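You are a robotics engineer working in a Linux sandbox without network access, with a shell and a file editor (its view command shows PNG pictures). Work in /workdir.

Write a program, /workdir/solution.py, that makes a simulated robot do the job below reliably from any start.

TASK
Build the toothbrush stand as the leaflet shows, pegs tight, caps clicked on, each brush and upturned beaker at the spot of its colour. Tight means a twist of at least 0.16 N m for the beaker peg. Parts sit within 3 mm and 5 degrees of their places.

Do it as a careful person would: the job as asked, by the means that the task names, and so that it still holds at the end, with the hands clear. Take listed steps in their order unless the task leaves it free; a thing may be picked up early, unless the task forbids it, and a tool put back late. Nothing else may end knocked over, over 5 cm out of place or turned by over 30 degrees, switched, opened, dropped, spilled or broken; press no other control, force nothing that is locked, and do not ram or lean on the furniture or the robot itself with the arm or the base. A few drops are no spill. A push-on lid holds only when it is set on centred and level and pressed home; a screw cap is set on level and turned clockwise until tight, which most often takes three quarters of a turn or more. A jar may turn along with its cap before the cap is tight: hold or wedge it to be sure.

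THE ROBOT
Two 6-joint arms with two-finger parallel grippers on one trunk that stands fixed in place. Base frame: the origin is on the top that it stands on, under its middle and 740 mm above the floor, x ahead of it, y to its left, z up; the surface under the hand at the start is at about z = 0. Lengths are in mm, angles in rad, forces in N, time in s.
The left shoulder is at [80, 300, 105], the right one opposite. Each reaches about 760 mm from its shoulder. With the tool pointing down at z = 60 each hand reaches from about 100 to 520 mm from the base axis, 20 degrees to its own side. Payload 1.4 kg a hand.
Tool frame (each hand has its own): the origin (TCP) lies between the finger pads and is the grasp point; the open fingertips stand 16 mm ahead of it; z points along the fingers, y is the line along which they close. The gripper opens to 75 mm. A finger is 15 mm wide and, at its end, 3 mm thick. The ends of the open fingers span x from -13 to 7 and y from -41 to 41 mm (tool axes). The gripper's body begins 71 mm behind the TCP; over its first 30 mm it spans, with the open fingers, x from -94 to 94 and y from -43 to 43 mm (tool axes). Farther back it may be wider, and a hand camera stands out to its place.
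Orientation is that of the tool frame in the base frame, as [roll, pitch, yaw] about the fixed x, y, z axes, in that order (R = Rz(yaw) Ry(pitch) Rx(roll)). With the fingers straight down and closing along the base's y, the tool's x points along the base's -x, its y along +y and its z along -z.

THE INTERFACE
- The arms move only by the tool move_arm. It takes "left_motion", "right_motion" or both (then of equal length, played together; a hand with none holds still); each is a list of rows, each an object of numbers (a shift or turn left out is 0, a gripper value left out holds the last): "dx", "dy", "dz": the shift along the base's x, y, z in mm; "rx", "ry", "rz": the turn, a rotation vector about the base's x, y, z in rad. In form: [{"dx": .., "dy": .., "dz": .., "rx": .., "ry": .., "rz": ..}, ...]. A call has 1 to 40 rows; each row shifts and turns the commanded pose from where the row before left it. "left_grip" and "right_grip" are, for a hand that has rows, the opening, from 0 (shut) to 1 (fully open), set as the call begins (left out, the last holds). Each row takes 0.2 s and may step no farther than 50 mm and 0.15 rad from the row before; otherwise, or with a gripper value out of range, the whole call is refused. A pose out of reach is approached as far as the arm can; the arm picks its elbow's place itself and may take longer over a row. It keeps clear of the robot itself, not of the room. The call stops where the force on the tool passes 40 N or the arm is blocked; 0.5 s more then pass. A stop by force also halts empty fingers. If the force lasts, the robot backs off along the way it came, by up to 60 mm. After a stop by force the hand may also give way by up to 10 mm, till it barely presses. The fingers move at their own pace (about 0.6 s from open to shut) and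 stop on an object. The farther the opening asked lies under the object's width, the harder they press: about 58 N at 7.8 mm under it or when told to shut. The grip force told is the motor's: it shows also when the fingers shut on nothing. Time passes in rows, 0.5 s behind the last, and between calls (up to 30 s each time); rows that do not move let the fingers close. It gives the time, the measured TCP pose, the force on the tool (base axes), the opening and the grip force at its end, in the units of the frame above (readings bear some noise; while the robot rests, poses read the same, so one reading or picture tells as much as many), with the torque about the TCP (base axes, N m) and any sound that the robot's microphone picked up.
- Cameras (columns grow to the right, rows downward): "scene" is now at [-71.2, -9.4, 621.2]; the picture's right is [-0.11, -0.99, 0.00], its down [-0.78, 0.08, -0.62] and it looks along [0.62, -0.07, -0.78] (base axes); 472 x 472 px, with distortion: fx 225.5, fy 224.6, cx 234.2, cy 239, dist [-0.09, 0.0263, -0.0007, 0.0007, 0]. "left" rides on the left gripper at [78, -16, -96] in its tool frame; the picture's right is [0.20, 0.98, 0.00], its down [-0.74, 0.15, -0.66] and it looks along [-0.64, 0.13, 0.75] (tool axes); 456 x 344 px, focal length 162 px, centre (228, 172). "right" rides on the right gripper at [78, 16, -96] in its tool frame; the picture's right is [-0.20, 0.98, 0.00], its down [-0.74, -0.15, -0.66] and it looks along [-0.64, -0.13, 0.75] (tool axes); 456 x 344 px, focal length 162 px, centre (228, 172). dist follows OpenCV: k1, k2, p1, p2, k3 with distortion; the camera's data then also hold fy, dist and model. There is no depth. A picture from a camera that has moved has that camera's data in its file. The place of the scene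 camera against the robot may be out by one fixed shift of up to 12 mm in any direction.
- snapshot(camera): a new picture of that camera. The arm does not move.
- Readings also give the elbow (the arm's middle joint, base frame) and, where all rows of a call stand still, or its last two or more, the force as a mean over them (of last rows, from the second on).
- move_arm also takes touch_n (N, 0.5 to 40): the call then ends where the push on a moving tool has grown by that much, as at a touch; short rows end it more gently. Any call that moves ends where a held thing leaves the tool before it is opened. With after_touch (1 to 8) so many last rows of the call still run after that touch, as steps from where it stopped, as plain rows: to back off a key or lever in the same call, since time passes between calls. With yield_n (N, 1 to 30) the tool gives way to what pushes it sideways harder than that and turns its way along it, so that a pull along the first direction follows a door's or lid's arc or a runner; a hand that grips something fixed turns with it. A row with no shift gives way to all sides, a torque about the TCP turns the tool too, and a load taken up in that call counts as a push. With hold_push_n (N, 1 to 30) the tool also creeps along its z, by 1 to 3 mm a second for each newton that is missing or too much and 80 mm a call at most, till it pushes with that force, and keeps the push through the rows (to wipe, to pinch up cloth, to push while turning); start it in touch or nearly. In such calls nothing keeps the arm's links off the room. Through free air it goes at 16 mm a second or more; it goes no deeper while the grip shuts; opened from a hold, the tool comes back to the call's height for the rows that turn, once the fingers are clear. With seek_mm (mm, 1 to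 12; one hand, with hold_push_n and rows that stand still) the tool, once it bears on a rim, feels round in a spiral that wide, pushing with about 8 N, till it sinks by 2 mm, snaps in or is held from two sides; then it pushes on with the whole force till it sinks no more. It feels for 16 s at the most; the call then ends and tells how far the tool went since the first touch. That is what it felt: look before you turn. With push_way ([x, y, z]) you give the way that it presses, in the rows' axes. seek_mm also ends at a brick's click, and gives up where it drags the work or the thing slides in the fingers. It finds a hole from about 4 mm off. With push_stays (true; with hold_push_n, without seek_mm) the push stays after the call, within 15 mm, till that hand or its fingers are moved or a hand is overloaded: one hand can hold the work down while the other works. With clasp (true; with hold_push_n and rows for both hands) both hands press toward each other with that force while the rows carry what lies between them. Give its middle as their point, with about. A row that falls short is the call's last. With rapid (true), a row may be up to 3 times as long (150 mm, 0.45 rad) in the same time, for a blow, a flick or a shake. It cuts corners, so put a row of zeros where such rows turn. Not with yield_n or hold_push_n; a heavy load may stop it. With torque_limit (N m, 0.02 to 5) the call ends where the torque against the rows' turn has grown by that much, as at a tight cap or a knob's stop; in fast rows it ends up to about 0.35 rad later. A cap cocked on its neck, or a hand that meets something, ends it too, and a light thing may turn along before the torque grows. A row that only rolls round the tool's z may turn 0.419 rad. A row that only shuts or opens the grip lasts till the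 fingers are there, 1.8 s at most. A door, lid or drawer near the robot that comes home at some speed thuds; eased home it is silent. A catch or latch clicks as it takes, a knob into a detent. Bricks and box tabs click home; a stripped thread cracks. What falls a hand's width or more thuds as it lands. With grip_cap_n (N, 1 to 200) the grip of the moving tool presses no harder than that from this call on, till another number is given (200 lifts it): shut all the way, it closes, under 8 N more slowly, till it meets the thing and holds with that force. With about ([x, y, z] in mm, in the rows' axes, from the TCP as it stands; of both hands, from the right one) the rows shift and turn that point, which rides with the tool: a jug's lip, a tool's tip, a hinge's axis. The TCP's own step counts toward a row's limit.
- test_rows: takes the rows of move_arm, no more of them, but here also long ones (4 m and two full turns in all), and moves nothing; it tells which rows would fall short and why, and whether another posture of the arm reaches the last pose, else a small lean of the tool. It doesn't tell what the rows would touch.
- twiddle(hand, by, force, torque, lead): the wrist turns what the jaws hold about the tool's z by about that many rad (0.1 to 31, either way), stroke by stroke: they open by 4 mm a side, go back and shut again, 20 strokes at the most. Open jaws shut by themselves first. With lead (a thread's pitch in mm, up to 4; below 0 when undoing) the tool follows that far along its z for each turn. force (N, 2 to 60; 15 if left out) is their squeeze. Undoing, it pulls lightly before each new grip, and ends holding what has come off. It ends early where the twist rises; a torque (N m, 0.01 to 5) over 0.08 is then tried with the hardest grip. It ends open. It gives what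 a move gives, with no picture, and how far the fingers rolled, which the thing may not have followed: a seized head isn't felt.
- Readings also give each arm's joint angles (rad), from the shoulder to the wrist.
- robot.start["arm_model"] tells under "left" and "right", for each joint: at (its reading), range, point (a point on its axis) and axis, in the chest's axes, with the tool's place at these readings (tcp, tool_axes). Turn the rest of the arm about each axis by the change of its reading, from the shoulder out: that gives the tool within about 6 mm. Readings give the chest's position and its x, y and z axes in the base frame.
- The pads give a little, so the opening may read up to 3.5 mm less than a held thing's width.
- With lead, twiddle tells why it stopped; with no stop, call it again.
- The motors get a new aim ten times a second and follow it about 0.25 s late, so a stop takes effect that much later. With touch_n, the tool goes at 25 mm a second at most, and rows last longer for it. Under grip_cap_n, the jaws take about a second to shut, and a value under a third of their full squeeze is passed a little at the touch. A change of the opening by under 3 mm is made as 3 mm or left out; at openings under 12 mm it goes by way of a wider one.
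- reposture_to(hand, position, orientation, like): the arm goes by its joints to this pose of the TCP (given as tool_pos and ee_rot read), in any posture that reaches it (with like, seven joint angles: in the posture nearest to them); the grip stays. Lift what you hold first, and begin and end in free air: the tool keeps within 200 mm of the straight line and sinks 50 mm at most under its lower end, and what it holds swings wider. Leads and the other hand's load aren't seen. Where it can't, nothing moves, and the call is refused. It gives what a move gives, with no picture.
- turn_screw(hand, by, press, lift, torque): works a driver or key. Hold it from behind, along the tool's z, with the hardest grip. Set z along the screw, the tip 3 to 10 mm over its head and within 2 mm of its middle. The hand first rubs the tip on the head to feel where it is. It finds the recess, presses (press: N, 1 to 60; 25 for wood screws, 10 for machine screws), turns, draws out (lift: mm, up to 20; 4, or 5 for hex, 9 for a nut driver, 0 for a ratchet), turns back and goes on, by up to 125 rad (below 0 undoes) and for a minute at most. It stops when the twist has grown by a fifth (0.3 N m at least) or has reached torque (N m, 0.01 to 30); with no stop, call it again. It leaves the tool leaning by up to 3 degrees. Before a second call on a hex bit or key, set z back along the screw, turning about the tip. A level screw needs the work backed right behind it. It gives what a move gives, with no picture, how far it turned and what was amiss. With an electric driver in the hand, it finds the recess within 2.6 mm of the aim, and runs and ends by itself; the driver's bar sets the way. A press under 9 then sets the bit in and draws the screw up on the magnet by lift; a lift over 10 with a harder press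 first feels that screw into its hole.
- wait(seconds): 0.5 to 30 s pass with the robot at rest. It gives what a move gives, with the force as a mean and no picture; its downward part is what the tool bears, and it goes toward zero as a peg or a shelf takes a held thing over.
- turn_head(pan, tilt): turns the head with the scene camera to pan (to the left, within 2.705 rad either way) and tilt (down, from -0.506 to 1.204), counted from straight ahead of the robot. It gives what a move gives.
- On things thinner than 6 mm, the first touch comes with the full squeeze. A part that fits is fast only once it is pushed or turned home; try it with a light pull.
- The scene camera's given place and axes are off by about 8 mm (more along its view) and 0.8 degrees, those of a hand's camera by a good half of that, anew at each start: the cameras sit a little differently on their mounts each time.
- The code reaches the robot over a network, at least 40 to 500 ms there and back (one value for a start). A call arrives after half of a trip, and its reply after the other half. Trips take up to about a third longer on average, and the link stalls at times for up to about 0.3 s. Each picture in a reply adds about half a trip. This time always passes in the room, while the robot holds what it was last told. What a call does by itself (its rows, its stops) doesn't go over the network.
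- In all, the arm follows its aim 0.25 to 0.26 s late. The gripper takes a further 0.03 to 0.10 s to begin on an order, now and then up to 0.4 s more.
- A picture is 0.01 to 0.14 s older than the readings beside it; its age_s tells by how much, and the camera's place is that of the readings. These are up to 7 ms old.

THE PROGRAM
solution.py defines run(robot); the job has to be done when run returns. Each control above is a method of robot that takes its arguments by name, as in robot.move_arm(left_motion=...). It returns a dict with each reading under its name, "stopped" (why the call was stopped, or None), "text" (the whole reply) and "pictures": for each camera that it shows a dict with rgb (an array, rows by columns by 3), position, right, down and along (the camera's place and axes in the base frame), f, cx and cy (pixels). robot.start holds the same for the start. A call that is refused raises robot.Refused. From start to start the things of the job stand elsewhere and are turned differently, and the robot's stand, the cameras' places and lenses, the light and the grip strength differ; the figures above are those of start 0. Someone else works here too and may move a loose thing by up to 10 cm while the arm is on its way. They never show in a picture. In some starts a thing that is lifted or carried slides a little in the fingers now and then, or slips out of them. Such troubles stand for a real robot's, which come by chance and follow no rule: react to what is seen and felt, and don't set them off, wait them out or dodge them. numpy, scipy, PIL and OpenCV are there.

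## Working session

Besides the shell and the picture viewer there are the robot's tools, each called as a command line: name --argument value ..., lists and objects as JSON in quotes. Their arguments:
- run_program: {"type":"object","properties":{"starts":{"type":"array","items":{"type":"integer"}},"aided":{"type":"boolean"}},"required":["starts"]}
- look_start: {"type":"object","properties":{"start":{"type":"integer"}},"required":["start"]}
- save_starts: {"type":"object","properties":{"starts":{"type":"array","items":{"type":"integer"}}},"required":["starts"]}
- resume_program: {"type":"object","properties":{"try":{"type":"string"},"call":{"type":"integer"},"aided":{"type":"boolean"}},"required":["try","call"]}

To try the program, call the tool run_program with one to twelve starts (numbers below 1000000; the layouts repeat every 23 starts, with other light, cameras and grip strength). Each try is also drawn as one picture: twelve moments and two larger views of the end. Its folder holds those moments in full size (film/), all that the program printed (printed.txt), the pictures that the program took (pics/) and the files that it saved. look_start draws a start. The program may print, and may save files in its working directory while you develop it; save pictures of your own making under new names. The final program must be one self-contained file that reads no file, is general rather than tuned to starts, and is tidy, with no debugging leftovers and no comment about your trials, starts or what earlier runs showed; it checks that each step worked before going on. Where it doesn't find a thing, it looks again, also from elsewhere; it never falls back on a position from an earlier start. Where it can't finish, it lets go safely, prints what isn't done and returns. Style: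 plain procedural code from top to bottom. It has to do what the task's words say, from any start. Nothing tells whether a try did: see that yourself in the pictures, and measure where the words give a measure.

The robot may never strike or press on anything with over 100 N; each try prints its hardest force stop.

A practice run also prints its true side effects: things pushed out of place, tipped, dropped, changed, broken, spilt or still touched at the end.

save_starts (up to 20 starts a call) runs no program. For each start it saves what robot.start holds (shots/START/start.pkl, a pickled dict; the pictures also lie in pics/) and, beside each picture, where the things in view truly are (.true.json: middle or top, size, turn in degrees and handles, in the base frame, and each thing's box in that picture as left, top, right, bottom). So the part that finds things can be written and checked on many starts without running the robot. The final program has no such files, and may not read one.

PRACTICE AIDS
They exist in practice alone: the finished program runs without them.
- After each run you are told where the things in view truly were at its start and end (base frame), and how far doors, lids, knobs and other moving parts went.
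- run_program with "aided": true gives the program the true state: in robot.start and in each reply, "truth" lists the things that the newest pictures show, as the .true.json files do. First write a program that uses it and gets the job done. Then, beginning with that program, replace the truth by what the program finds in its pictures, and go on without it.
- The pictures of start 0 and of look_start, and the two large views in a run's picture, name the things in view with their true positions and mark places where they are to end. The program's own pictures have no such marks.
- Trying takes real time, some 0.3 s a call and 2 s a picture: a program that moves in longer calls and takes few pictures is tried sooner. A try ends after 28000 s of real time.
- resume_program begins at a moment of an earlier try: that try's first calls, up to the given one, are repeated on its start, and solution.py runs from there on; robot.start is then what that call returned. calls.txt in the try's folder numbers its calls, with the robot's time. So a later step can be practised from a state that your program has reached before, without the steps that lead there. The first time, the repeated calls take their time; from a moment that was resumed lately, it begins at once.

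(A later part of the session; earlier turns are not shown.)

```bash
cd /workdir; cat src/g_plan.py src/h_move.py src/j_grasp.py
```

```text
# ---------------------------------------------------------------- keeping clear

LEVERS = np.array([400, 400, 350, 230, 170, 110])
SIGHT = 40.0
NOTHING = np.zeros((0, 3))


def other_arm(arm):
    return next(other for other in world.arms if other is not arm)


def distances(points, thing):
    """How far points are at least from a thing."""
    local = (points - thing.pose[:3, 3]) @ thing.pose[:3, :3]
    return np.min([(local @ solid.normals.T - solid.offsets).max(1) for solid in thing.solids if solid.role != "mark"], 0)


def obstacles():
    """The things that stand about, and the room over a fixture whose parts have not all been seen yet."""
    things = [thing for thing in world.things + world.fixed if thing.pose is not None and not thing.holder]
    for name, (holder, holes, depth) in FIXTURES.items():
        fixture = named(holder)[0]
        if fixture.pose is not None and any(thing.pose is None and not thing.handled for thing in named(name)):
            height = depth + KINDS[name].points[:, 2].max()
            things.append(Bag(pose=fixture.pose, solids=[box(0, 0, 0, height, 2 * holes[-1] + 30, 40)]))
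    return things


def clearance(arm, joints, gap, load=NOTHING, ignoring=None):
    """The least distance of the arm and its load from everything else, up to SIGHT. Large parts count as padded."""
    joints, other = np.asarray(joints), other_arm(arm)
    centres, radii = robot_balls(arm, joints, np.r_[hand_balls(arm, gap), np.c_[load, np.full(len(load), 2)]])
    radii[:len(LINK_BALLS + HAND_BALLS + CAMERA_BALLS)] += 4
    points, sizes = centres.reshape(-1, 3), np.tile(radii, len(joints))
    beyond_wrist = np.tile(np.arange(len(radii)) >= len(LINK_BALLS), len(joints))
    floor = 130 * any(thing.pose is None for thing in world.things)
    room = np.minimum(points[:, 2] - sizes - floor * beyond_wrist, SIGHT)
    for thing in obstacles():
        if thing is ignoring:
            continue
        corners = carry(thing.pose, np.concatenate([solid.corners for solid in thing.solids]))
        near = np.flatnonzero(points[:, 2] - sizes < corners[:, 2].max() + SIGHT)
        for axis in (X, Y):
            near = near[np.abs(points[near, axis] - (corners[:, axis].max() + corners[:, axis].min()) / 2)
                        < np.ptp(corners[:, axis]) / 2 + sizes[near] + SIGHT]
        if thing is arm.pedestal:
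            near = near[beyond_wrist[near]]
        padding = 25 * (thing is arm.pedestal or thing is other.pedestal) * (sizes[near] > 10)
        room[near] = np.minimum(room[near], distances(points[near], thing) - sizes[near] - padding)
    far_centres, far_radii = robot_balls(other, other.rest, hand_balls(other, FULL_GAP))
    near = np.flatnonzero(((points > far_centres.min(0) - 150) & (points < far_centres.max(0) + 150)).all(1))
    if len(near):
        room[near] = np.minimum(room[near], (cdist(points[near], far_centres) - far_radii).min(1) - sizes[near] - 10)
    room, hand = room.reshape(len(joints), -1), slice(len(LINK_BALLS), None)
    for k in range(5):
        room[:, hand] = np.minimum(room[:, hand], norm(centres[:, hand] - centres[:, k:k + 1], axis=2) - radii[hand] - radii[k])
    return room.min(1)


def load_of(arm):
    return carry(arm.held.pose, arm.held.points) if arm.held else NOTHING


def travel(one, other):
    return norm((one - other) * LEVERS, axis=-1)


def route(arm, goal, gap, margin=20):
    """Joint waypoints from where the arm is to the goal, or None: the shortest clear way through random postures."""
    ends, load = np.array([arm.joints, goal]), load_of(arm)
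    at_ends = clearance(arm, ends, gap, load)

    def clear(joints):
        needed = np.minimum(margin, (at_ends - 1.5 + 0.2 * np.maximum(travel(joints[:, None], ends) - 10, 0)).min(1))
        return clearance(arm, joints, gap, load) >= needed

    for count, spread in ((0, 0), (150, 0.15), (300, 0.3), (400, 0.5), (500, 0.8)):
        nodes = ends[0] + np.clip(RANDOM.uniform(-0.3, 1.3, (count, 1)), 0, 1) * (ends[1] - ends[0])
        nodes = np.clip(nodes + spread * (RANDOM.normal(size=(count, 6)) * [0.7, 0.7, 0.7, 1, 1, 1.5] - [0, 0.5, 0.5, 0, 0, 0]),
                        LOWEST, HIGHEST)
        nodes = np.r_[ends, nodes[clear(nodes)]] if count else ends
        costs, checked = travel(nodes[:, None], nodes) + 40, set()
        for _ in range(120):
            before = dijkstra(costs, indices=1, return_predecessors=True)[1]
            if before[0] < 0:
                break
            way = [0]
            while way[-1] != 1:
                way.append(before[way[-1]])
            for a, b in zip(way, way[1:]):
                if (a, b) not in checked and not clear(np.linspace(nodes[a], nodes[b], 2 + int(costs[a, b] / 14))).all():
                    costs[a, b] = costs[b, a] = 0
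                    break
                checked.add((a, b))
            else:
                return nodes[way]
    return None


# ---------------------------------------------------------------- moving

class Setback(Exception):
    """A step did not go as it should."""


class NoWay(Setback):
    """A posture cannot be reached; nothing has moved."""


def pose_in(reply, side):
    return pose_of(Rotation.from_euler("xyz", reply[side + "_ee_rot"]).as_matrix(), np.array(reply[side + "_tool_pos"]))


def note_joints(arm, reading):
    """The motors' readings run ahead of the links by the backlash, on the side that they pull to."""
    joints = reading - BACKLASH * np.clip(2 * (arm.aim - reading) / FRICTION, -1, 1)
    let_wander(arm, norm(joints - arm.joints))
    arm.joints = joints


def note(arm, reply):
    arm.reply, arm.gap = reply, reply[arm.side + "_finger_gap"]
    tool = pose_in(reply, arm.side)
    if reply["stopped"]:
        arm.command = tool
    arm.aim = solve(arm.shoulder, arm.command)
    note_joints(arm, solve(arm.shoulder, tool))
    arm.clicked |= "click" in reply["text"]


def check_grip(arm):
    """Notices when a held thing has left the fingers."""
    thing = arm.held
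    if thing and arm.reply["stopped"]:
        note(arm, world.robot.wait(seconds=1))
    if thing and arm.gap < arm.move.width - 6:
        arm.held = thing.holder = None
        lose(thing, tool_now(arm)[:3, 3])
        raise Setback("the %s slipped out of the fingers" % thing.name)


def take_command(arm):
    """Makes the commanded pose a known one again, after a call that shifted it by itself."""
    arm.command = chain(arm.shoulder, np.clip(arm.joints + arm.lag.mean(0), LOWEST, HIGHEST))[6]
    try:
        note(arm, world.robot.reposture_to(hand=arm.side, position=arm.command[:3, 3].tolist(),
                                           orientation=Rotation.from_matrix(arm.command[:3, :3]).as_euler("xyz").tolist()))
    except world.robot.Refused:
        note(arm, world.robot.wait(seconds=0.5))


def send(arm, aims, gap=None, **options):
    """Commands joint angles, one row each unless it is too long. True if the call ran to its end."""
    rows = []
    for pose in chain(arm.shoulder, np.clip(aims, LOWEST - 0.058, HIGHEST + 0.058))[6]:
        last = rows[-1][1] if rows else arm.command
        step = np.r_[pose[:3, 3] - last[:3, 3], untwist(pose @ inv(last))[3:]]
        count = 1 + int(max(norm(step[:3]) / 49, norm(step[3:]) / 0.148))
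        for k in range(1, count + 1):
            reached = pose_of(twist(step * k / count)[:3, :3] @ last[:3, :3], last[:3, 3] + step[:3] * k / count)
            rows.append((dict(zip(("dx", "dy", "dz", "rx", "ry", "rz"), (step / count).tolist())), reached))
    if gap is not None:
        options[arm.side + "_grip"] = float(np.clip(gap / FULL_GAP, 0, 1))
    for first in range(0, len(rows), 40):
        options[arm.side + "_motion"] = [row for row, _ in rows[first:first + 40]]
        arm.command = rows[first:first + 40][-1][1]
        reply = world.robot.move_arm(**options)
        note(arm, reply)
        if "out of reach" in reply["text"]:
            take_command(arm)
        check_grip(arm)
        if reply["stopped"] or "out of reach" in reply["text"]:
            return False
    return True


def glide(arm, path, gap=None, free=True, **options):
    """Follows joint angles, each joint aimed ahead by what friction holds it back. In free air that lag is learnt."""
    start, aims, aim, anchor = arm.joints, [], arm.aim, arm.joints
    ways = np.zeros(6)
    for joints in path:
        moving = np.abs(joints - anchor) * LEVERS > np.where(np.sign(joints - anchor) == ways, 0, 0.6)
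        ways = np.where(moving, np.sign(joints - anchor), ways)
        anchor = np.where(moving, joints, anchor)
        aim = np.where(moving, joints + np.where(ways > 0, arm.lag[1], arm.lag[0]), aim)
        aims.append(aim)
    done = send(arm, aims + aims[-1:] * 2, gap, **options)
    if done and free:
        for side, way in enumerate((-1, 1)):
            slid = (ways == way) & (way * (arm.joints - start) > 0.004)
            lag = way * np.clip(way * (arm.aim - arm.joints), 0, 3 * FRICTION)
            arm.lag[side] += 0.4 * slid * (lag - arm.lag[side])
    print("      glide", ((arm.joints - path[-1]) * 1e3).round(1), ((arm.aim - arm.joints) * 1e3).round(1), ways, ((path[-1] - start) * 1e3).round(), weights(arm.joints).round(1), file=GLIDES)  # dev
    return done


def go(arm, goal, gap=None):
    """Takes the arm round all known things to a posture; the other arm makes way first."""
    park(other_arm(arm))
    way = route(arm, goal, arm.gap if gap is None else gap)
    if way is None:
        raise NoWay("no clear way for the %s arm" % arm.side)
    arm.parked = False
    legs = [a + (b - a) * np.sin(np.linspace(0, PI / 2, 4 + int(travel(a, b) / 45))[1:, None]) ** 2 for a, b in zip(way, way[1:])]
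    if not glide(arm, np.concatenate(legs), gap):
        raise Setback("the %s arm was stopped on its way" % arm.side)


def park(arm):
    if not arm.parked:
        go(arm, arm.rest)
        arm.parked = True


def reach(arm, tool):
    joints = joints_for(arm, tool)
    if np.isnan(joints).any():
        raise NoWay("out of the %s arm's reach" % arm.side)
    return joints


def between(start, goal, shares):
    """Poses on the straight way from one pose to another."""
    steps = np.array(shares)[:, None] * np.r_[goal[:3, 3] - start[:3, 3], untwist(goal @ inv(start))[3:]]
    return pose_of(twist(steps)[:, :3, :3] @ start[:3, :3], start[:3, 3] + steps[:, :3])


def slide(arm, goal, pace=6.0, gap=None, **options):
    """Moves the tool in a straight line, by about pace mm a row."""
    way = untwist(inv(tool_now(arm)) @ goal)
    count = 1 + int(max(norm(way[:3]), 150 * norm(way[3:])) / pace)
    return glide(arm, reach(arm, between(tool_now(arm), goal, np.arange(1, count + 1) / count)), gap, **options)


def levers(arm, joints, point):
    """How a point that rides on the tool moves with each joint."""
    frames = true_frames(arm, joints)
    return np.array([np.cross(frames[k][:3, AXES[k]], point - frames[k][:3, 3]) for k in range(6)])


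def swoop(arm, tool, point, beyond):
    """Comes down through a pose of the tool from just above it, with care for one point.

    Creeping joints stick and jump, so four of them get there first, all from one side, and only two do the descent.
    """
    joints, up = reach(arm, tool), np.zeros(6)
    up[2:4] = np.linalg.lstsq(levers(arm, joints, point)[2:4].T, [0, 0, 1], rcond=0.12)[0]
    aside = -0.01 * (up == 0)
    path = [joints + share * aside + height * up for share, height in ((1, 7), (1, 7), (0.5, 6))]
    glide(arm, path + [joints + height * up for height in np.linspace(5, -beyond, int(3 + beyond / 2))], free=False)


def press(arm, pose, force, rows=6):
    """Aims so that the held thing, once at a pose, bears there with a force. A tremor keeps the joints from sticking."""
    joints = reach(arm, pose @ inv(arm.held.pose))
    aim = joints + arm.lag.mean(0) + levers(arm, joints, pose[:3, 3]) @ force / STIFFNESS
    size = (arm.lag[1] - arm.lag[0]) / 2 + [1, 0.5, 0.5, 2, 2, 1] / LEVERS
    waves = np.sin(RANDOM.uniform(0, 2 * PI, 6) + np.arange(rows)[:, None] * RANDOM.uniform(1.3, 2.2, 6))
    send(arm, np.r_[aim + size * waves, [aim]])


# ---------------------------------------------------------------- choosing grasps

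def grasps_of(kind):
    """All ways to hold a kind of thing, by hold and tilt, and by the turn about its z."""
    if kind.grasps is None:
        x, z, width, reach, tilt = np.array([hold + (tilt,) for hold in kind.holds for tilt in np.arange(-24, 24) * PI / 24]).T
        poses = turn(Z, np.arange(kind.turns) * 2 * PI / kind.turns) \
            @ (shift(x, 0, z) @ turn(Y, tilt) @ turn(X, PI) @ shift(z=-reach))[:, None]
        points = carry(inv(poses), kind.points)
        ahead, across, depth = np.moveaxis(points, -1, 0)
        cuts = np.array(FINGER_CUTS)[::-1]
        between = (depth < 16) & (ahead < 10) & (ahead > np.interp(depth, cuts[:, 0], cuts[:, 2]) - 2)
        balls = np.array(HAND_BALLS + CAMERA_BALLS + [(x, -y, z, r) for x, y, z, r in CAMERA_BALLS])
        fits = ((np.abs(across) * between).max(2) < width[:, None] / 2 + 1.5) \
            & ((norm(points[..., None, :] - balls[:, :3], axis=-1) - balls[:, 3]).min((2, 3)) > 4)
        kind.grasps = Bag(poses=poses, tilt=tilt, width=width, back=np.maximum(28 - (depth * between).min(2), 40),
                          cost=np.where(fits, np.abs(x)[:, None] / 100, np.inf))
    return kind.grasps


def assess(arm, thing, pose, joint):
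    """The cost of each grasp for taking a thing from a pose or leaving it there."""
    grasps = grasps_of(thing.kind)
    tools = pose @ grasps.poses
    tilt = grasps.tilt[:, None]
    allowed = (tools[..., 2, 2] < -0.2) & (tilt > joint.tilts[0] - 0.01) & (tilt < joint.tilts[1] + 0.01)
    costs = np.where(allowed, grasps.cost + joint.care * np.abs(tilt), np.inf)
    k = np.nonzero(costs < np.inf)
    stations = [shift(z=height) @ tools[k] for height in (0, 8, joint.lift / 2, joint.lift)] \
        + [tools[k] @ shift(z=-share * grasps.back[k]) for share in (0.5, 1)]
    joints = joints_for(arm, np.array(stations), -LEEWAY, np.array([0, 0, 0.03, 0.1, 0.1, 0.2])[:, None])
    reached = ~np.isnan(joints).any((0, 2))
    costs[k] += np.where(reached, 0.5 * (1 + tools[k][:, 2, 2]) + 0.3 * joints[0, :, 4] ** 2 + 0.05 * joints[0, :, 5] ** 2, np.inf)
    if reached.any():
        room = clearance(arm, joints[:, reached].reshape(-1, 6), grasps.width[0] + 2 * thing.kind.spare, ignoring=thing).reshape(6, -1)
        costs[k[0][reached], k[1][reached]] += np.where(room.min(0) > 0.5, (2 / (np.maximum(room, 0) + 1)).sum(0), np.inf)
    return costs


def site(thing, pose, joint, blocked=()):
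    """A pose of a thing with the costs of both arms. Grasps that its symmetry makes alike count as their best one."""
    costs = np.array([assess(arm, thing, pose, joint) for arm in world.arms])
    for side, hold, copy in blocked:
        costs[side, max(hold - 1, 0):hold + 2, copy] += 1
        costs[side, hold, copy] += 2
    costs = costs.reshape(2, costs.shape[1], thing.kind.symmetry, -1)
    return Bag(pose=pose, joint=joint, costs=costs.min(2), copies=costs.argmin(2))


def stopovers(thing, count):
    """Where a thing could be set down to be gripped anew: at random on bare table, or a brush in the rack."""
    others = [other for other in obstacles() if other is not thing]
    if thing.name == "brush":
        _, holes, depth = FIXTURES["brush"]
        for pose in named("rack")[0].pose @ shift(np.array(holes), 0, depth):
            if all(norm(other.pose[:3, 3] - pose[:3, 3]) > 15 for other in named("brush") if other.pose is not None):
                yield from ((pose @ turn(Z, yaw), JOINTS["rack"]) for yaw in np.arange(8) * PI / 4)
    points = table_points()
    points = points[np.min([distances(points + [0, 0, 5], other) for other in others], 0) > 50]
    nearness = np.exp(-(norm(points - named("foot")[0].pose[:3, 3], axis=1) / 220) ** 2)
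    for point in RANDOM.choice(points, count, p=nearness / nearness.sum()):
        rest = thing.kind.rests[RANDOM.integers(len(thing.kind.rests))]
        pose = shift(*point) @ turn(Z, RANDOM.uniform(-PI, PI)) @ shift(*-carry(rest, thing.points).mean(0)[:2]) @ rest
        outline = carry(pose, thing.points)
        if min(distances(outline, other).min() for other in others) > 25 and all(over_table(p, 60) for p in outline[::10]):
            yield pose, JOINTS["table"]


def plan(thing, place, count):
    """The first move on the cheapest way to a place on the foot, with stopovers unless count is 0; or None."""
    foot = named("foot")[0]
    if thing.threaded and norm(thing.pose[:3, 3] - (foot.pose @ place)[:3, 3]) > 20:
        return None
    sites = [site(thing, thing.pose, thing.joint, thing.missed), site(thing, foot.pose @ place, JOINTS[thing.name])]
    if not all((entry.costs < np.inf).any() for entry in sites):
        return None
    sites += [site(thing, *stop) for stop in thing.stops + (list(stopovers(thing, count)) if count else [])]
    table = np.array([entry.costs.ravel() for entry in sites])
    moves = np.array([(row + table).min(1) for row in table]) + 5
    totals, onward = dijkstra(np.where(moves < np.inf, moves, 0), indices=1, return_predecessors=True)
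    if totals[0] == np.inf:
        return None
    start, end, later = sites[0], sites[onward[0]], onward[onward[0]]
    k = np.unravel_index((start.costs + end.costs).argmin(), start.costs.shape)
    grasps, period = grasps_of(thing.kind), start.costs.shape[2]
    which, turns = (k[1], start.copies[k] * period + k[2]), end.copies[k] - start.copies[k]
    support = foot if end is sites[1] else named("rack")[0] if end.joint is JOINTS["rack"] else None
    goal = end.pose @ turn(Z, turns * 2 * PI / thing.kind.symmetry)
    return Bag(thing=thing, arm=world.arms[k[0]], key=(k[0],) + which, grasp=grasps.poses[which], back=grasps.back[which],
               width=grasps.width[k[1]], opening=grasps.width[k[1]] + 2 * thing.kind.spare, tilt=grasps.tilt[k[1]],
               support=support, goal=inv(support.pose) @ goal if support else goal, joint=end.joint,
               place=place if end is sites[1] else None, cost=totals[0], retries=0,
               stops=[(sites[later].pose, sites[later].joint)] if later > 1 else [])


def choose(tasks):
    """The best next move for any of some things with their places."""
    for count in (0, 60, 150, 300):
        moves = []
        for thing, place in tasks:
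            moves += filter(None, [plan(thing, place, count)])
            if moves and count:
                break
        if moves:
            return min(moves, key=lambda move: move.cost)
    raise Setback("no way to take the %s to its place" % tasks[0][0].name)
```

```bash
cd /workdir; cat src/i_survey.py src/y_setup.py src/z_run.py dev/build.py dev/tail.py
```

```text
# ---------------------------------------------------------------- looking round

def middle_of(thing):
    return carry(thing.pose, thing.points.mean(0))


def find(thing, view, near=None):
    """Looks for a thing in a picture: in the holes that it may be in, else on the table."""
    for support, pose, joint in thing.haunts if view.arm else []:
        if support.pose is not None and try_guesses(thing, view, [support.pose @ pose], support):
            thing.joint = joint
            return True
    if thing.name in FIXTURES and not thing.handled:
        name, holes, depth = FIXTURES[thing.name]
        fixture, foot = named(name)[0], named("foot")[0]
        if fixture.pose is None or not view.arm or norm(fixture.pose[:3, 3] - eye_of(view)[0][:3, 3]) > 420:
            return False
        taken = [other.pose[:2, 3] for other in named(thing.name) if other.pose is not None]
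        poses = [pose_of(foot.pose[:3, :3], carry(fixture.pose, [x, 0, depth])) for x in holes]
        return try_guesses(thing, view, [pose for pose in poses if all(norm(pose[:2, 3] - at) > 15 for at in taken)], fixture)
    poses = guesses(thing, view, unexplained(view, stage(view)), thing.kind.rests[:None if thing.handled else 1])
    poses = [pose for pose in poses if near is None or norm(carry(pose, thing.points.mean(0)) - near) < 140]
    return try_guesses(thing, view, [pose for pose in poses if thing.name != "leaflet" or pose[:2, Y] @ pose[:2, 3] > 0])


def lose(thing, near):
    """Takes a thing off the map; the search for it begins near a point."""
    if thing.support:
        thing.haunts = [(thing.support, inv(thing.support.pose) @ thing.pose, thing.joint)]
    thing.pose, thing.place, thing.handled, thing.joint, thing.stops = None, None, True, JOINTS["table"], []
    world.unseen, world.interest = table_points(), near


def find_again(thing, view):
    """A thing that is not where it was may have been moved; it stays on the map unless it turns up close by."""
    group = [(part, part.pose) for part in [thing] + riders(thing)]
    for part, _ in group:
        part.pose = None
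    before = group[0][1]
    found = find(thing, view, carry(before, thing.points.mean(0)))
    for part, pose in group[found:]:
        part.pose = pose
        if found:
            pose = thing.pose @ inv(before) @ pose
            believe(part, pose, doubt_of(pose, 0.8, 0.3, 0.01, 0.03), thing)
    if found: print("moved", thing.name, carry(before, thing.points.mean(0)).round(), middle_of(thing).round())  # dev
    return found


def read_spots(view):
    """Adds up how much each spot on the foot looks like each paint."""
    seen = carry(expected(named("foot")[0], view)[0], SPOTS)
    pixels, scenery = pixels_of(view, seen), stage(view)
    free = (first_hits(scenery.things, seen)[0] > 0.99) & ~behind_arms(scenery, seen) \
        & (pixels > 3).all(1) & (pixels < np.array(view.rgb.shape[1::-1]) - 4).all(1)
    world.spots = world.spots + np.array([lookup(likeness(view, paint), pixels[None])[0] * free for paint in SPOT_PAINTS])


def study(view, first=()):
    """Learns what a picture has to tell: tracks the known things and looks for the missing ones."""
    eye, seen = eye_of(view)[0][:3, 3], {}
    known = [thing for thing in world.things if thing.pose is not None and not thing.holder and not any(thing is t for t in first)]
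    for thing in list(first) + sorted(known, key=lambda thing: (thing.name != "foot", norm(middle_of(thing) - eye))):
        if not view.arm or thing.holder or norm(middle_of(thing) - eye) < 520 or any(thing is t for t in first):
            seen[id(thing)] = track(thing, view)
    if seen.get(id(named("foot")[0])):
        read_spots(view)
    for thing in world.things:
        if seen.get(id(thing)) is False and thing.loose and not thing.holder and thing.place is None \
                and not (thing.sighting and thing.sighting.quality > 0.45):
            seen[id(thing)] = find_again(thing, view)
    missing = [thing for thing in world.things if thing.pose is None]
    for thing in missing:
        seen[id(thing)] = find(thing, view)
    if missing:
        pixels = pixels_of(view, carry(inv(eye_of(view)[0]), world.unseen))
        bare = cv2.erode(np.pad(likeness(view, "table")[2:-2, 2:-2], 2), np.ones((5, 5)))
        world.unseen = world.unseen[(lookup(bare, pixels[None])[0] < 0.4) | (norm(world.unseen - eye, axis=1) > 1000)] \
            if len(world.unseen) else world.unseen
    print("  look", view.arm.side if view.arm else "scene", " ".join("%s%s%s" % (t.name[:4], "" if seen[id(t)] else "!", "%d/%d" % (t.sighting.quality * 10, t.sighting.surprise) if t.sighting else "") for t in world.things if seen.get(id(t)) is not None and t.pose is not None))  # dev
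    return [seen[id(thing)] for thing in first]


def snap(camera):
    return view_of(camera, world.robot.snapshot(camera=camera)["pictures"][camera])


def lookouts(arm, targets, distance):
    """Clear postures from which the hand's camera sees one of the targets, ahead of the fingers."""
    count = 500
    targets = np.array(targets)[RANDOM.integers(len(targets), size=count)]
    outward = np.arctan2(*(targets - arm.shoulder[:3, 3]).T[1::-1]) + RANDOM.normal(0, 0.6, count)
    tools = shift(*targets.T) @ turn(Z, outward) @ turn(Y, PI - RANDOM.uniform(-0.1, 1.0, count)) \
        @ turn(Z, RANDOM.uniform(-1.4, 1.4, count)) @ shift(0, 0, 96 - distance * RANDOM.uniform(0.85, 1.25, count))
    joints = joints_for(arm, tools, 0, 0)
    joints = joints[~np.isnan(joints[:, 0])]
    return joints[clearance(arm, joints, FULL_GAP) > 30] if len(joints) else joints


def in_view(arm, joints, points):
    """Which points lie in the free part of the hand camera's picture, unless something hides them."""
    to_eye = inv(true_frames(arm, joints)[6] @ arm.mount.pose)
    x, y, z = carry(to_eye, points).T
    inside = (np.abs(x) < 1.25 * z) & (y > -z) & (y < -0.2 * z) & (z < 480)
    things = [(thing, to_eye @ thing.pose) for thing in world.things + world.fixed if thing.pose is not None and not thing.holder]
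    inside[inside] = first_hits(things, np.c_[x, y, z][inside])[0] > 1 - 25 / z[inside]
    return inside


def look_from(options):
    """Takes a picture from the first of some arms' postures that can be reached, and tells which that was."""
    for arm, joints in options[:6]:
        try:
            go(arm, joints)
        except NoWay:
            continue
        study(snap(arm.side))
        return arm
    return None


def look_closely(thing):
    """Looks at a thing from up to two other postures. True once it is seen."""
    outline = carry(thing.pose, thing.points)
    for _ in range(2):
        options = [(arm, joints) for arm in world.arms for joints in lookouts(arm, [middle_of(thing)], 250)[:40]]
        options.sort(key=lambda option: travel(option[1], option[0].joints) / 2000 - in_view(*option, outline).mean())
        thing.sighting = None
        if look_from(options) and convincing(thing.sighting):
            return True
    return False


def calibrate(arm, count):
    """Views the foot from postures as unlike as can be, which shows the arm's errors."""
    foot, done, scale = named("foot")[0], [], np.array([2, 2, 2, 2, 2, 1])
    top = carry(foot.pose, foot.points[foot.points[:, 2] > 10])
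    for _ in range(count):
        options = lookouts(arm, carry(foot.pose, [(x, 0, FOOT_TOP) for x in (-90, 0, 90)]), 290)
        novelty = np.minimum(cdist(options * scale, done).min(1), 1.6) if done else 0
        options = options[np.argsort(travel(options, arm.joints) / 600 - novelty)][:30]
        if look_from([(arm, joints) for joints in options if in_view(arm, joints, top).mean() > 0.55]):
            done.append(arm.joints * scale)


def table_points():
    grid = np.stack(np.meshgrid(np.arange(-300, 800, 30), np.arange(-800, 801, 30), 0), -1).reshape(-1, 3).astype(float)
    return np.array([point for point in grid if over_table(point)])


def likely_places(missing):
    """Points worth a look, with their worth: over a fixture whose parts are missing, else table not yet seen bare."""
    for name, (holder, holes, depth) in FIXTURES.items():
        fixture = named(holder)[0]
        if fixture.pose is not None and any(thing.name == name and not thing.handled for thing in missing):
            heights = depth + np.array([0.4, 1]) * KINDS[name].points[:, 2].max()
            return carry(fixture.pose, [(x, 0, z) for x in holes for z in heights]), np.ones(2 * len(holes))
    known = [thing for thing in world.things + world.fixed if thing.pose is not None and not thing.holder]
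    world.unseen = world.unseen[np.min([distances(world.unseen + [0, 0, 5], thing) for thing in known], 0) > 15]
    if len(world.unseen) < 5:
        world.unseen = table_points()
    return world.unseen, np.exp(-(norm(world.unseen - world.interest, axis=1) / 400) ** 2)


def explore(wanted):
    """Looks round until the wanted things are found."""
    for count in range(17):
        missing = [thing for thing in wanted if thing.pose is None]
        if not missing:
            return
        if count == 16:
            raise Setback("could not find: " + ", ".join(thing.name for thing in missing))
        points, worth = likely_places(missing)
        options = [(arm, joints) for arm in world.arms
                   for joints in lookouts(arm, RANDOM.choice(points, 50, p=worth / worth.sum()), 300)[:40]]
        options.sort(key=lambda option: -worth @ in_view(*option, points)
                     / (1500 + travel(option[1], option[0].joints) + RANDOM.uniform(0, 600)))
        arm = look_from(options)
        if arm:
            world.unseen = world.unseen[~in_view(arm, arm.joints, world.unseen)]
        study(snap("scene"))


def rise(arm):
    """Lifts the hand straight up from where it starts, leaning it outward as far as the wrist needs."""
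    tool = tool_now(arm)
    path = joints_for(arm, shift(z=np.linspace(15, max(235 - tool[2, 3], 15), 8)) @ tool, lean=0.9)
    if not np.isnan(path[0, 0]):
        glide(arm, path[~np.isnan(path[:, 0])], FULL_GAP)
    arm.rest = arm.joints


def choose_rest(arm):
    """A folded posture, swung out of the other arm's way if there is room."""
    swings = np.arange(-1.0, 1.3, 0.1)
    options = np.array([[-arm.sign * swing, -0.45, 1.5, 1.25, 0, 0] for swing in swings])
    arm.rest = options[np.argmax(clearance(arm, options, FULL_GAP) - 8 * np.abs(swings - 0.5))]


def survey():
    pictures, foot = world.robot.start["pictures"], named("foot")[0]
    for arm in world.arms:
        view = view_of(arm.side, pictures[arm.side])
        track(view.hands[arm.side], view)
    view = view_of("scene", pictures["scene"])
    map_table(view)
    world.unseen = table_points()
    study(view)
    for arm in world.arms:
        rise(arm)
    view = snap("scene")
    map_table(view)
    study(view)
    if foot.pose is None:
        raise Setback("could not find the foot")
    back = carry(inv(foot.pose), np.c_[world.table, 0 * world.table[:, 0]])[:, 1].max()
    print("back", back)  # dev
    world.fixed.append(Bag(name="wall", paint=None, holder=None, pose=foot.pose,
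                           solids=[box(0, back + 50, 0, 900, 2000, 100), box(0, back - 55, 0, 220, 2000, 110)]))
    world.interest = foot.pose[:3, 3]
    for arm in world.arms:
        choose_rest(arm)
        go(arm, arm.rest)
        arm.parked = True
    study(snap("scene"))
    for arm in world.arms:
        calibrate(arm, 4)
        study(snap("scene"))
    explore(world.things)
    anchor = foot.pose

    def measure():
        slopes = np.zeros((6, len(world.covariance)))
        slopes[:, foot.slot] = np.diag(10 / MODEL_ERROR)
        return untwist(inv(anchor) @ foot.pose) * 10 / MODEL_ERROR, slopes
    absorb(measure)


def set_up(robot):
    start = robot.start
    world.robot = robot
    square = np.array([(-20, -20, 0), (20, -20, 0), (20, 20, 0), (-20, 20, 0)])
    mast = [cone(0, 0, 0, 8, 116, 116), box(0, 0, 8, 50, 84, 84), loft(square, square + [-245, 0, 700])]
    world.fixed.append(Bag(name="mast", paint="dark", solids=mast, pose=shift(), holder=None))
    for side, sign in (("left", -1), ("right", 1)):
        tool, shoulder = pose_in(start, side), shift(60, -300 * sign, 105)
        mount, joints = inv(tool) @ given_pose(start["pictures"][side]), solve(shoulder, tool)
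        offsets, sags = [0.01, 0.015, 0.025, 0.045, 0.02, 0.045], [0, 0.001, 0.002, 0.005, 0.01, 0]
        pedestal = Bag(name="pedestal", paint="dark", pose=shift(*shoulder[:2, 3]), holder=None,
                       solids=[box(0, 0, 0, 8, 84, 206), cone(0, 0, 8, 145, 96, 110)])
        world.fixed.append(pedestal)
        world.arms.append(Bag(
            side=side, sign=sign, shoulder=shoulder, pedestal=pedestal, given_mount=mount, command=tool,
            joints=joints, aim=joints, rest=joints, parked=True, lag=np.outer([-1, 1], FRICTION),
            gap=start[side + "_finger_gap"], held=None, reply=start, clicked=False,
            errors=np.r_[np.zeros(6), 0, 0.001, 0.003, 0.005, 0.02, 0, np.zeros(6)],
            slot=add_unknowns(np.r_[offsets, sags, WANDER]),
            base=add_frame(shoulder @ turn(Y, -0.013), [9, 4, 4, 0.008, 0.01, 0.005]),
            mount=add_frame(mount, [4.5, 4.5, 5, 0.008, 0.008, 0.008])))
    world.scene = add_frame(np.eye(4), [10, 10, 12, 0.02, 0.02, 0.02])
    for name, paint in INVENTORY:
        kind = KINDS[name]
        world.things.append(add_frame(None, [0] * 6, name=name, paint=paint, kind=kind, solids=kind.solids,
                                      points=kind.points, coarse=kind.coarse, holder=None, loose=name != "leaflet",
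                                      handled=False, threaded=False, place=None, support=None, sighting=None,
                                      missed=[], stops=[], haunts=[],
                                      joint=JOINTS[FIXTURES[name][0] if name in FIXTURES else "table"]))


def run(robot):
    set_up(robot)
    try:
        survey()
        world.steps = places()
        build()
    except (Setback, robot.Refused) as setback:
        print("Giving up:", setback)
    withdraw()
    undone = [thing.paint + " " + thing.name for thing in world.things if thing.kind.holds and thing.place is None]
    print("Not done: " + ", ".join(undone) if undone else "The stand is built.")
"""build.py final | build.py [resume=path] [exp=file] [report] [limit=N]"""
import sys,glob,re
src=''.join(open(f).read() for f in sorted(glob.glob('/workdir/src/*.py')))
A=dict((a.split('=')+[1])[:2] for a in sys.argv[1:])
if 'final' in A:
    src=''.join(l for l in src.splitlines(True) if not l.rstrip().endswith('# dev'));src=re.sub(r'\n{4,}','\n\n\n',src)
else:
    src+=open('/workdir/dev/tail.py').read()+'\nRESUME=%r\nREPORT=%r\nKEEP=%r\nLIMIT=%s\nSETBACKS=%s\n'%(A.get('resume') and '/workdir/'+A['resume'],'report' in A,'nokeep' not in A,A.get('limit',999),A.get('setbacks',3))
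    if 'exp' in A: src+=open('/workdir/dev/'+A['exp']).read()
compile(src,'solution.py','exec');open('/workdir/solution.py','w').write(src)


# ---- development harness
import pickle, time, traceback, os
np.set_printoptions(precision=3, suppress=True, linewidth=200)


class Counted:
    def __init__(self, robot, calls):
        self.robot, self.calls, self.start, self.Refused, self.time, self.truth, self.picture = robot, calls, robot.start, robot.Refused, 0, {}, None

    def __getattr__(self, name):
        def call(**kw):
            reply = getattr(self.robot, name)(**kw)
            self.calls += 1
            self.time = reply.get("time_s", self.time)
            if name != "snapshot" and (reply.get("stopped") or extra(reply)):
                print("      #%d %s" % (self.calls, name), reply.get("stopped"), extra(reply))
            if name == "snapshot":
                self.picture = (kw["camera"], reply["pictures"][kw["camera"]])
            if reply.get("truth"):
                self.truth = reply["truth"]
            return reply
        return call


def extra(reply):
    return [l for l in reply["text"].split("\n") if l and not l.startswith(("left_", "right_", "left joints", "right joints", "time_s", "chest", "head pan", "truth", "stops so"))]


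def checkpoint():
    robot, world.robot = world.robot, None
    pickle.dump((world.__dict__, RANDOM.bit_generator.state), open("cp_%04d.pkl" % robot.calls, "wb"))
    world.robot = robot
    print("== checkpoint", robot.calls, "t=%.0f" % robot.time, "cpu=%.0f" % time.process_time())


_study = study


def study(view, first=()):
    robot, world.robot = world.robot, None
    if robot.picture and KEEP:
        pickle.dump((world.__dict__, robot.picture, list(first)), open("st_%04d.pkl" % robot.calls, "wb"))
    world.robot = robot
    print("#%d" % robot.calls, end="")
    return _study(view, first)


def restore(state):
    world.__dict__.update(state)
    for thing in world.things:
        thing.kind = KINDS[thing.name]
        thing.solids, thing.points = thing.kind.solids, thing.kind.points


def report():
    for thing in world.things:
        if thing.pose is not None and not thing.holder:
            print("  at", thing.name, thing.paint, carry(thing.pose, (thing.points.max(0) + thing.points.min(0)) / 2).round(1), np.degrees(np.arctan2(thing.pose[1, 0], thing.pose[0, 0])).round(1))


_run = run


def run(robot):
    try:
        if RESUME:
            saved = pickle.load(open(RESUME, "rb"))
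            restore(saved[0])
            if len(saved) == 2:
                RANDOM.bit_generator.state = saved[1]
            world.robot = Counted(robot, int(RESUME[-8:-4]))
            resume()
        else:
            _run(Counted(robot, 0))
    except SystemExit:
        print("ABORT")
    except BaseException:
        print(traceback.format_exc()[-900:])
    print("END t=%.0f cpu=%.0f" % (world.robot.time, time.process_time()))
    if REPORT:
        report()


def resume():
    build()
    withdraw()


_advance = advance
MADE = [0, 0]


def advance():
    if MADE[0] >= LIMIT or MADE[1] >= SETBACKS:
        raise SystemExit
    MADE[0] += 1
    MADE[1] += 1
    result = _advance()
    MADE[1] -= 1
    return result


LOG = open("log.txt", "w", buffering=1)
GLIDES = open("glides.txt", "w", buffering=1)
_print = print


def print(*a, file=None, **k):
    if file:
        return _print(*a, file=file, **k)
    _print(*a, file=LOG, **k)
    if not str(a[0]).startswith((" ", "#", "==")):
        _print(*a, **k)


def state(arm, tag):
    goal = goal_of(arm.move)
    print("    %s" % tag, (untwist(inv(goal) @ tool_now(arm) @ arm.held.pose) * [1, 1, 1, 1e3, 1e3, 1e3]).round(1), np.round(arm.reply[arm.side + "_force"]), "t=%.0f" % world.robot.time)
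```

```bash
cd /workdir; ls runs | tail -12; grep -v "^#\|^    peck\|^    rub\|^    held\|^    turn" runs/018_start5/log.txt | cut -c1-170 | head -150
```

```text
013_start5
014_start0
014_start1
014_start3
014_start5
015_start5
016_start5
017_start5
018_start0
018_start1
018_start3
018_start5
back 556.8977295393781
  look left foot9/2 hold8/0 dish9/1 peg8/1 cap10/0 cap10/1
== checkpoint 28 t=61 cpu=6
move dish white left tilt -7 cost 7.2 [256. -61.  14.] t=61
  look left foot10/1 leaf10/0 hold9/1 dish9/1 peg8/1
    reach [-0.   0.1  3. ]
    reach [-0.2 -0.1 -6.5]
    reach [ 1.1 -0.4 -6.3]
    reach [-0.2 -0.4  3.5]
    gap 31.3 58.5
  look left foot10/2 leaf10/0 brid8/2 dish8/1
    entry 1 1 [  -4.    -4.3    9.9 -122.2   50.7    6.7] [ 4. -7.  2.] t=106
    tip [   0.4   -3.3    6.3 -122.8   34.2    1.1] [ 0. -4.  2.] t=108
    tip [   1.    -3.1    5.7 -109.6    6.1    5. ] [-2.  4.  1.] t=110
    tip [  -0.6    0.9    2.9 -112.8    3.     2.1] [ 3. -4.  3.] t=112
    tip [-1.1  1.4  0.7 -6.8 11.4 11.1] [-0.  3.  2.] t=114
    home [ 0.3  0.1  1.3 -9.   1.1  5.4] [-4.  8. -1.] t=117
placed dish white 0.8 0.005 [-0.1 -0.4  0.7] q 0.96 t=122
== checkpoint 60 t=122 cpu=8
move post wood left tilt 0 cost 5.7 [257.  25.   7.] t=122
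    reach [0.5 1.  1.5]
    gap 17.6 58.7
    home [-0.9 -0.3 -0.8 -2.9  5.5 -0.9] [ 1. -0.  2.] t=150
placed post wood 0.7 0.006 [ 0.  -0.1 -0.7] q 0.93 t=156
== checkpoint 79 t=156 cpu=10
move post wood left tilt 15 cost 5.8 [ 256. -147.    7.] t=156
    reach [-0.9  0.9 -1.4]
    gap 17.6 57.9
    home [ 0.9 -0.2 -0.6 -4.1 -9.3  3.4] [ 3. -6.  5.] t=186
Setback: out of the left arm's reach
== checkpoint 96 t=189 cpu=12
move post wood right tilt 0 cost 5.6 [ 256. -147.    7.] t=189
    reach [ 1.5  0.1 -0.2]
    gap 17.6 58.2
    home [ 1.4 -0.3  0.8 -1.5 -2.2 -1.6] [-1.  0.  1.] t=230
placed post wood 1.1 0.003 [-0.4 -0.5  0.9] q 0.98 t=235
== checkpoint 120 t=235 cpu=14
move bridge wood left tilt 7 cost 6.6 [256. -61. 101.] t=235
    reach [-0.4 -0.1  1.6]
    gap 32.9 57.9
  look left foot10/1 leaf10/0 rack10/2 brid9/0
  look left foot10/1 leaf10/0 brid8/0
  look left foot9/0 leaf10/0 brid8/0
  look left foot10/1 leaf10/0 rack9/2 brid8/1
    home [-1.4  0.8 -0.6  1.5  5.   5.8] [ 3. -5.  7.] t=326
placed bridge wood 1.1 0.011 [ 0.   1.  -0.4] q 0.94 t=331
== checkpoint 170 t=331 cpu=17
move cap dark left tilt 0 cost 7.2 [257.  25. 113.] t=331
    reach [ 0.6  0.2 -0.6]
    gap 20.0 57.9
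    click [-0.1  0.8 -1.1 -0.5 -0.8  1.1] [-0.  0.  3.] t=360
    click [-1.2 -1.2 -2.1 -1.3 -0.5  4.5] [-0. -2. 11.] t=362
    click [-0.9 -0.9 -3.2  0.2 -0.9  4.7] [-1.  1. 16.] t=364
      #188 move_arm None ['heard: snap']
    click [-1.4  0.2 -4.7 -0.6 -0.8  2.3] [-1.  2. 20.] t=366
    click [-2.1  0.5 -6.8 -1.  -9.9  5.6] [-2.  3. 26.] t=367
clicked False -2.1
placed cap dark 2.3 0.011 [ 0.8 -0.  -2.2] q 1.00 t=374
== checkpoint 194 t=374 cpu=19
move cap dark right tilt 15 cost 7.5 [ 256. -147.  112.] t=374
    reach [-0.7 -1.6  2. ]
    gap 19.4 57.8
    click [-0.2 -1.5  0.1  7.5  0.4  1.3] [ 2. -1.  9.] t=410
    click [ 0.3 -1.2 -0.1  4.6  1.7  4.3] [ 2.  1. 13.] t=412
      #212 move_arm None ['heard: snap']
    click [-1.  -1.3 -1.2  5.5  8.1  2.6] [ 1.  0. 18.] t=414
    click [-2.4  0.9 -5.5 19.3 11.2 -4.5] [ 1.  0. 24.] t=415
    click [-2.3  1.9 -5.9 22.3 13.4 -0.3] [-0.  0. 28.] t=417
clicked False -0.8
placed cap dark 2.3 0.015 [ 1.1  0.2 -2. ] q 1.00 t=424
== checkpoint 219 t=424 cpu=21
move peg white left tilt 60 cost 12.3 [390. 340.   0.] t=424
    reach [ 0.1 -0.2 -0.2]
    gap 34.0 57.9
    lower [ 1.8  1.5 -0.   6.7 -4.1 -1.1] [-1.  1.  4.] t=460
== checkpoint 237 t=465 cpu=27
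move peg white left tilt 0 cost 5.9 [257.  84.  21.] t=465
    reach [ 1.8  2.1 -0.4]
    gap 34.8 57.6
    shifted holder [-1.43  1.02  0.08 -0.   -0.    0.  ]
  look left foot9/0 leaf10/0 hold9/0 brid10/0 peg7/0 cap8/1
      #291 move_arm stopped in row 20 (left hand): the held thing left the tool; the commanded pose is now the measured one ['stopped in row 20 (left hand): the held thin
Setback: the peg slipped out of the fingers
== checkpoint 292 t=647 cpu=29
move peg white left tilt 0 cost 6.3 [257.  85.  20.] t=651
    reach [-0.6 -1.4  0.5]
    gap 34.3 58.0
placed peg white 1.3 0.002 [-0.   0.2 -1.3] q 0.87 t=707
== checkpoint 318 t=707 cpu=32
move peg white left tilt 68 cost 12.5 [120. -80.   0.] t=707
    reach [ 0.3  1.1 -0.4]
    gap 34.3 57.8
    lower [ 2.6  0.3 -0.5 -4.9 -0.9  0.6] [-1.  1.  2.] t=745
== checkpoint 335 t=750 cpu=39
move peg white right tilt 0 cost 6.0 [ 256. -206.   20.] t=750
    reach [-0.5 -1.3 -1.6]
    gap 34.3 57.8
  look right foot9/0 leaf10/1 brid9/1 peg8/1 cap9/1
placed peg white 2.0 0.003 [-1.7 -1.1 -0. ] q 0.81 t=1086
== checkpoint 492 t=1086 cpu=43
move beaker green right tilt 22 cost 6.4 [257.  84.  31.] t=1086
  look right rack9/2 brus8/2 brus7/2 beak8/1 beak9/3
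Setback: the beaker lies elsewhere than thought
== checkpoint 496 t=1098 cpu=44
ABORT
END t=1098 cpu=44
```

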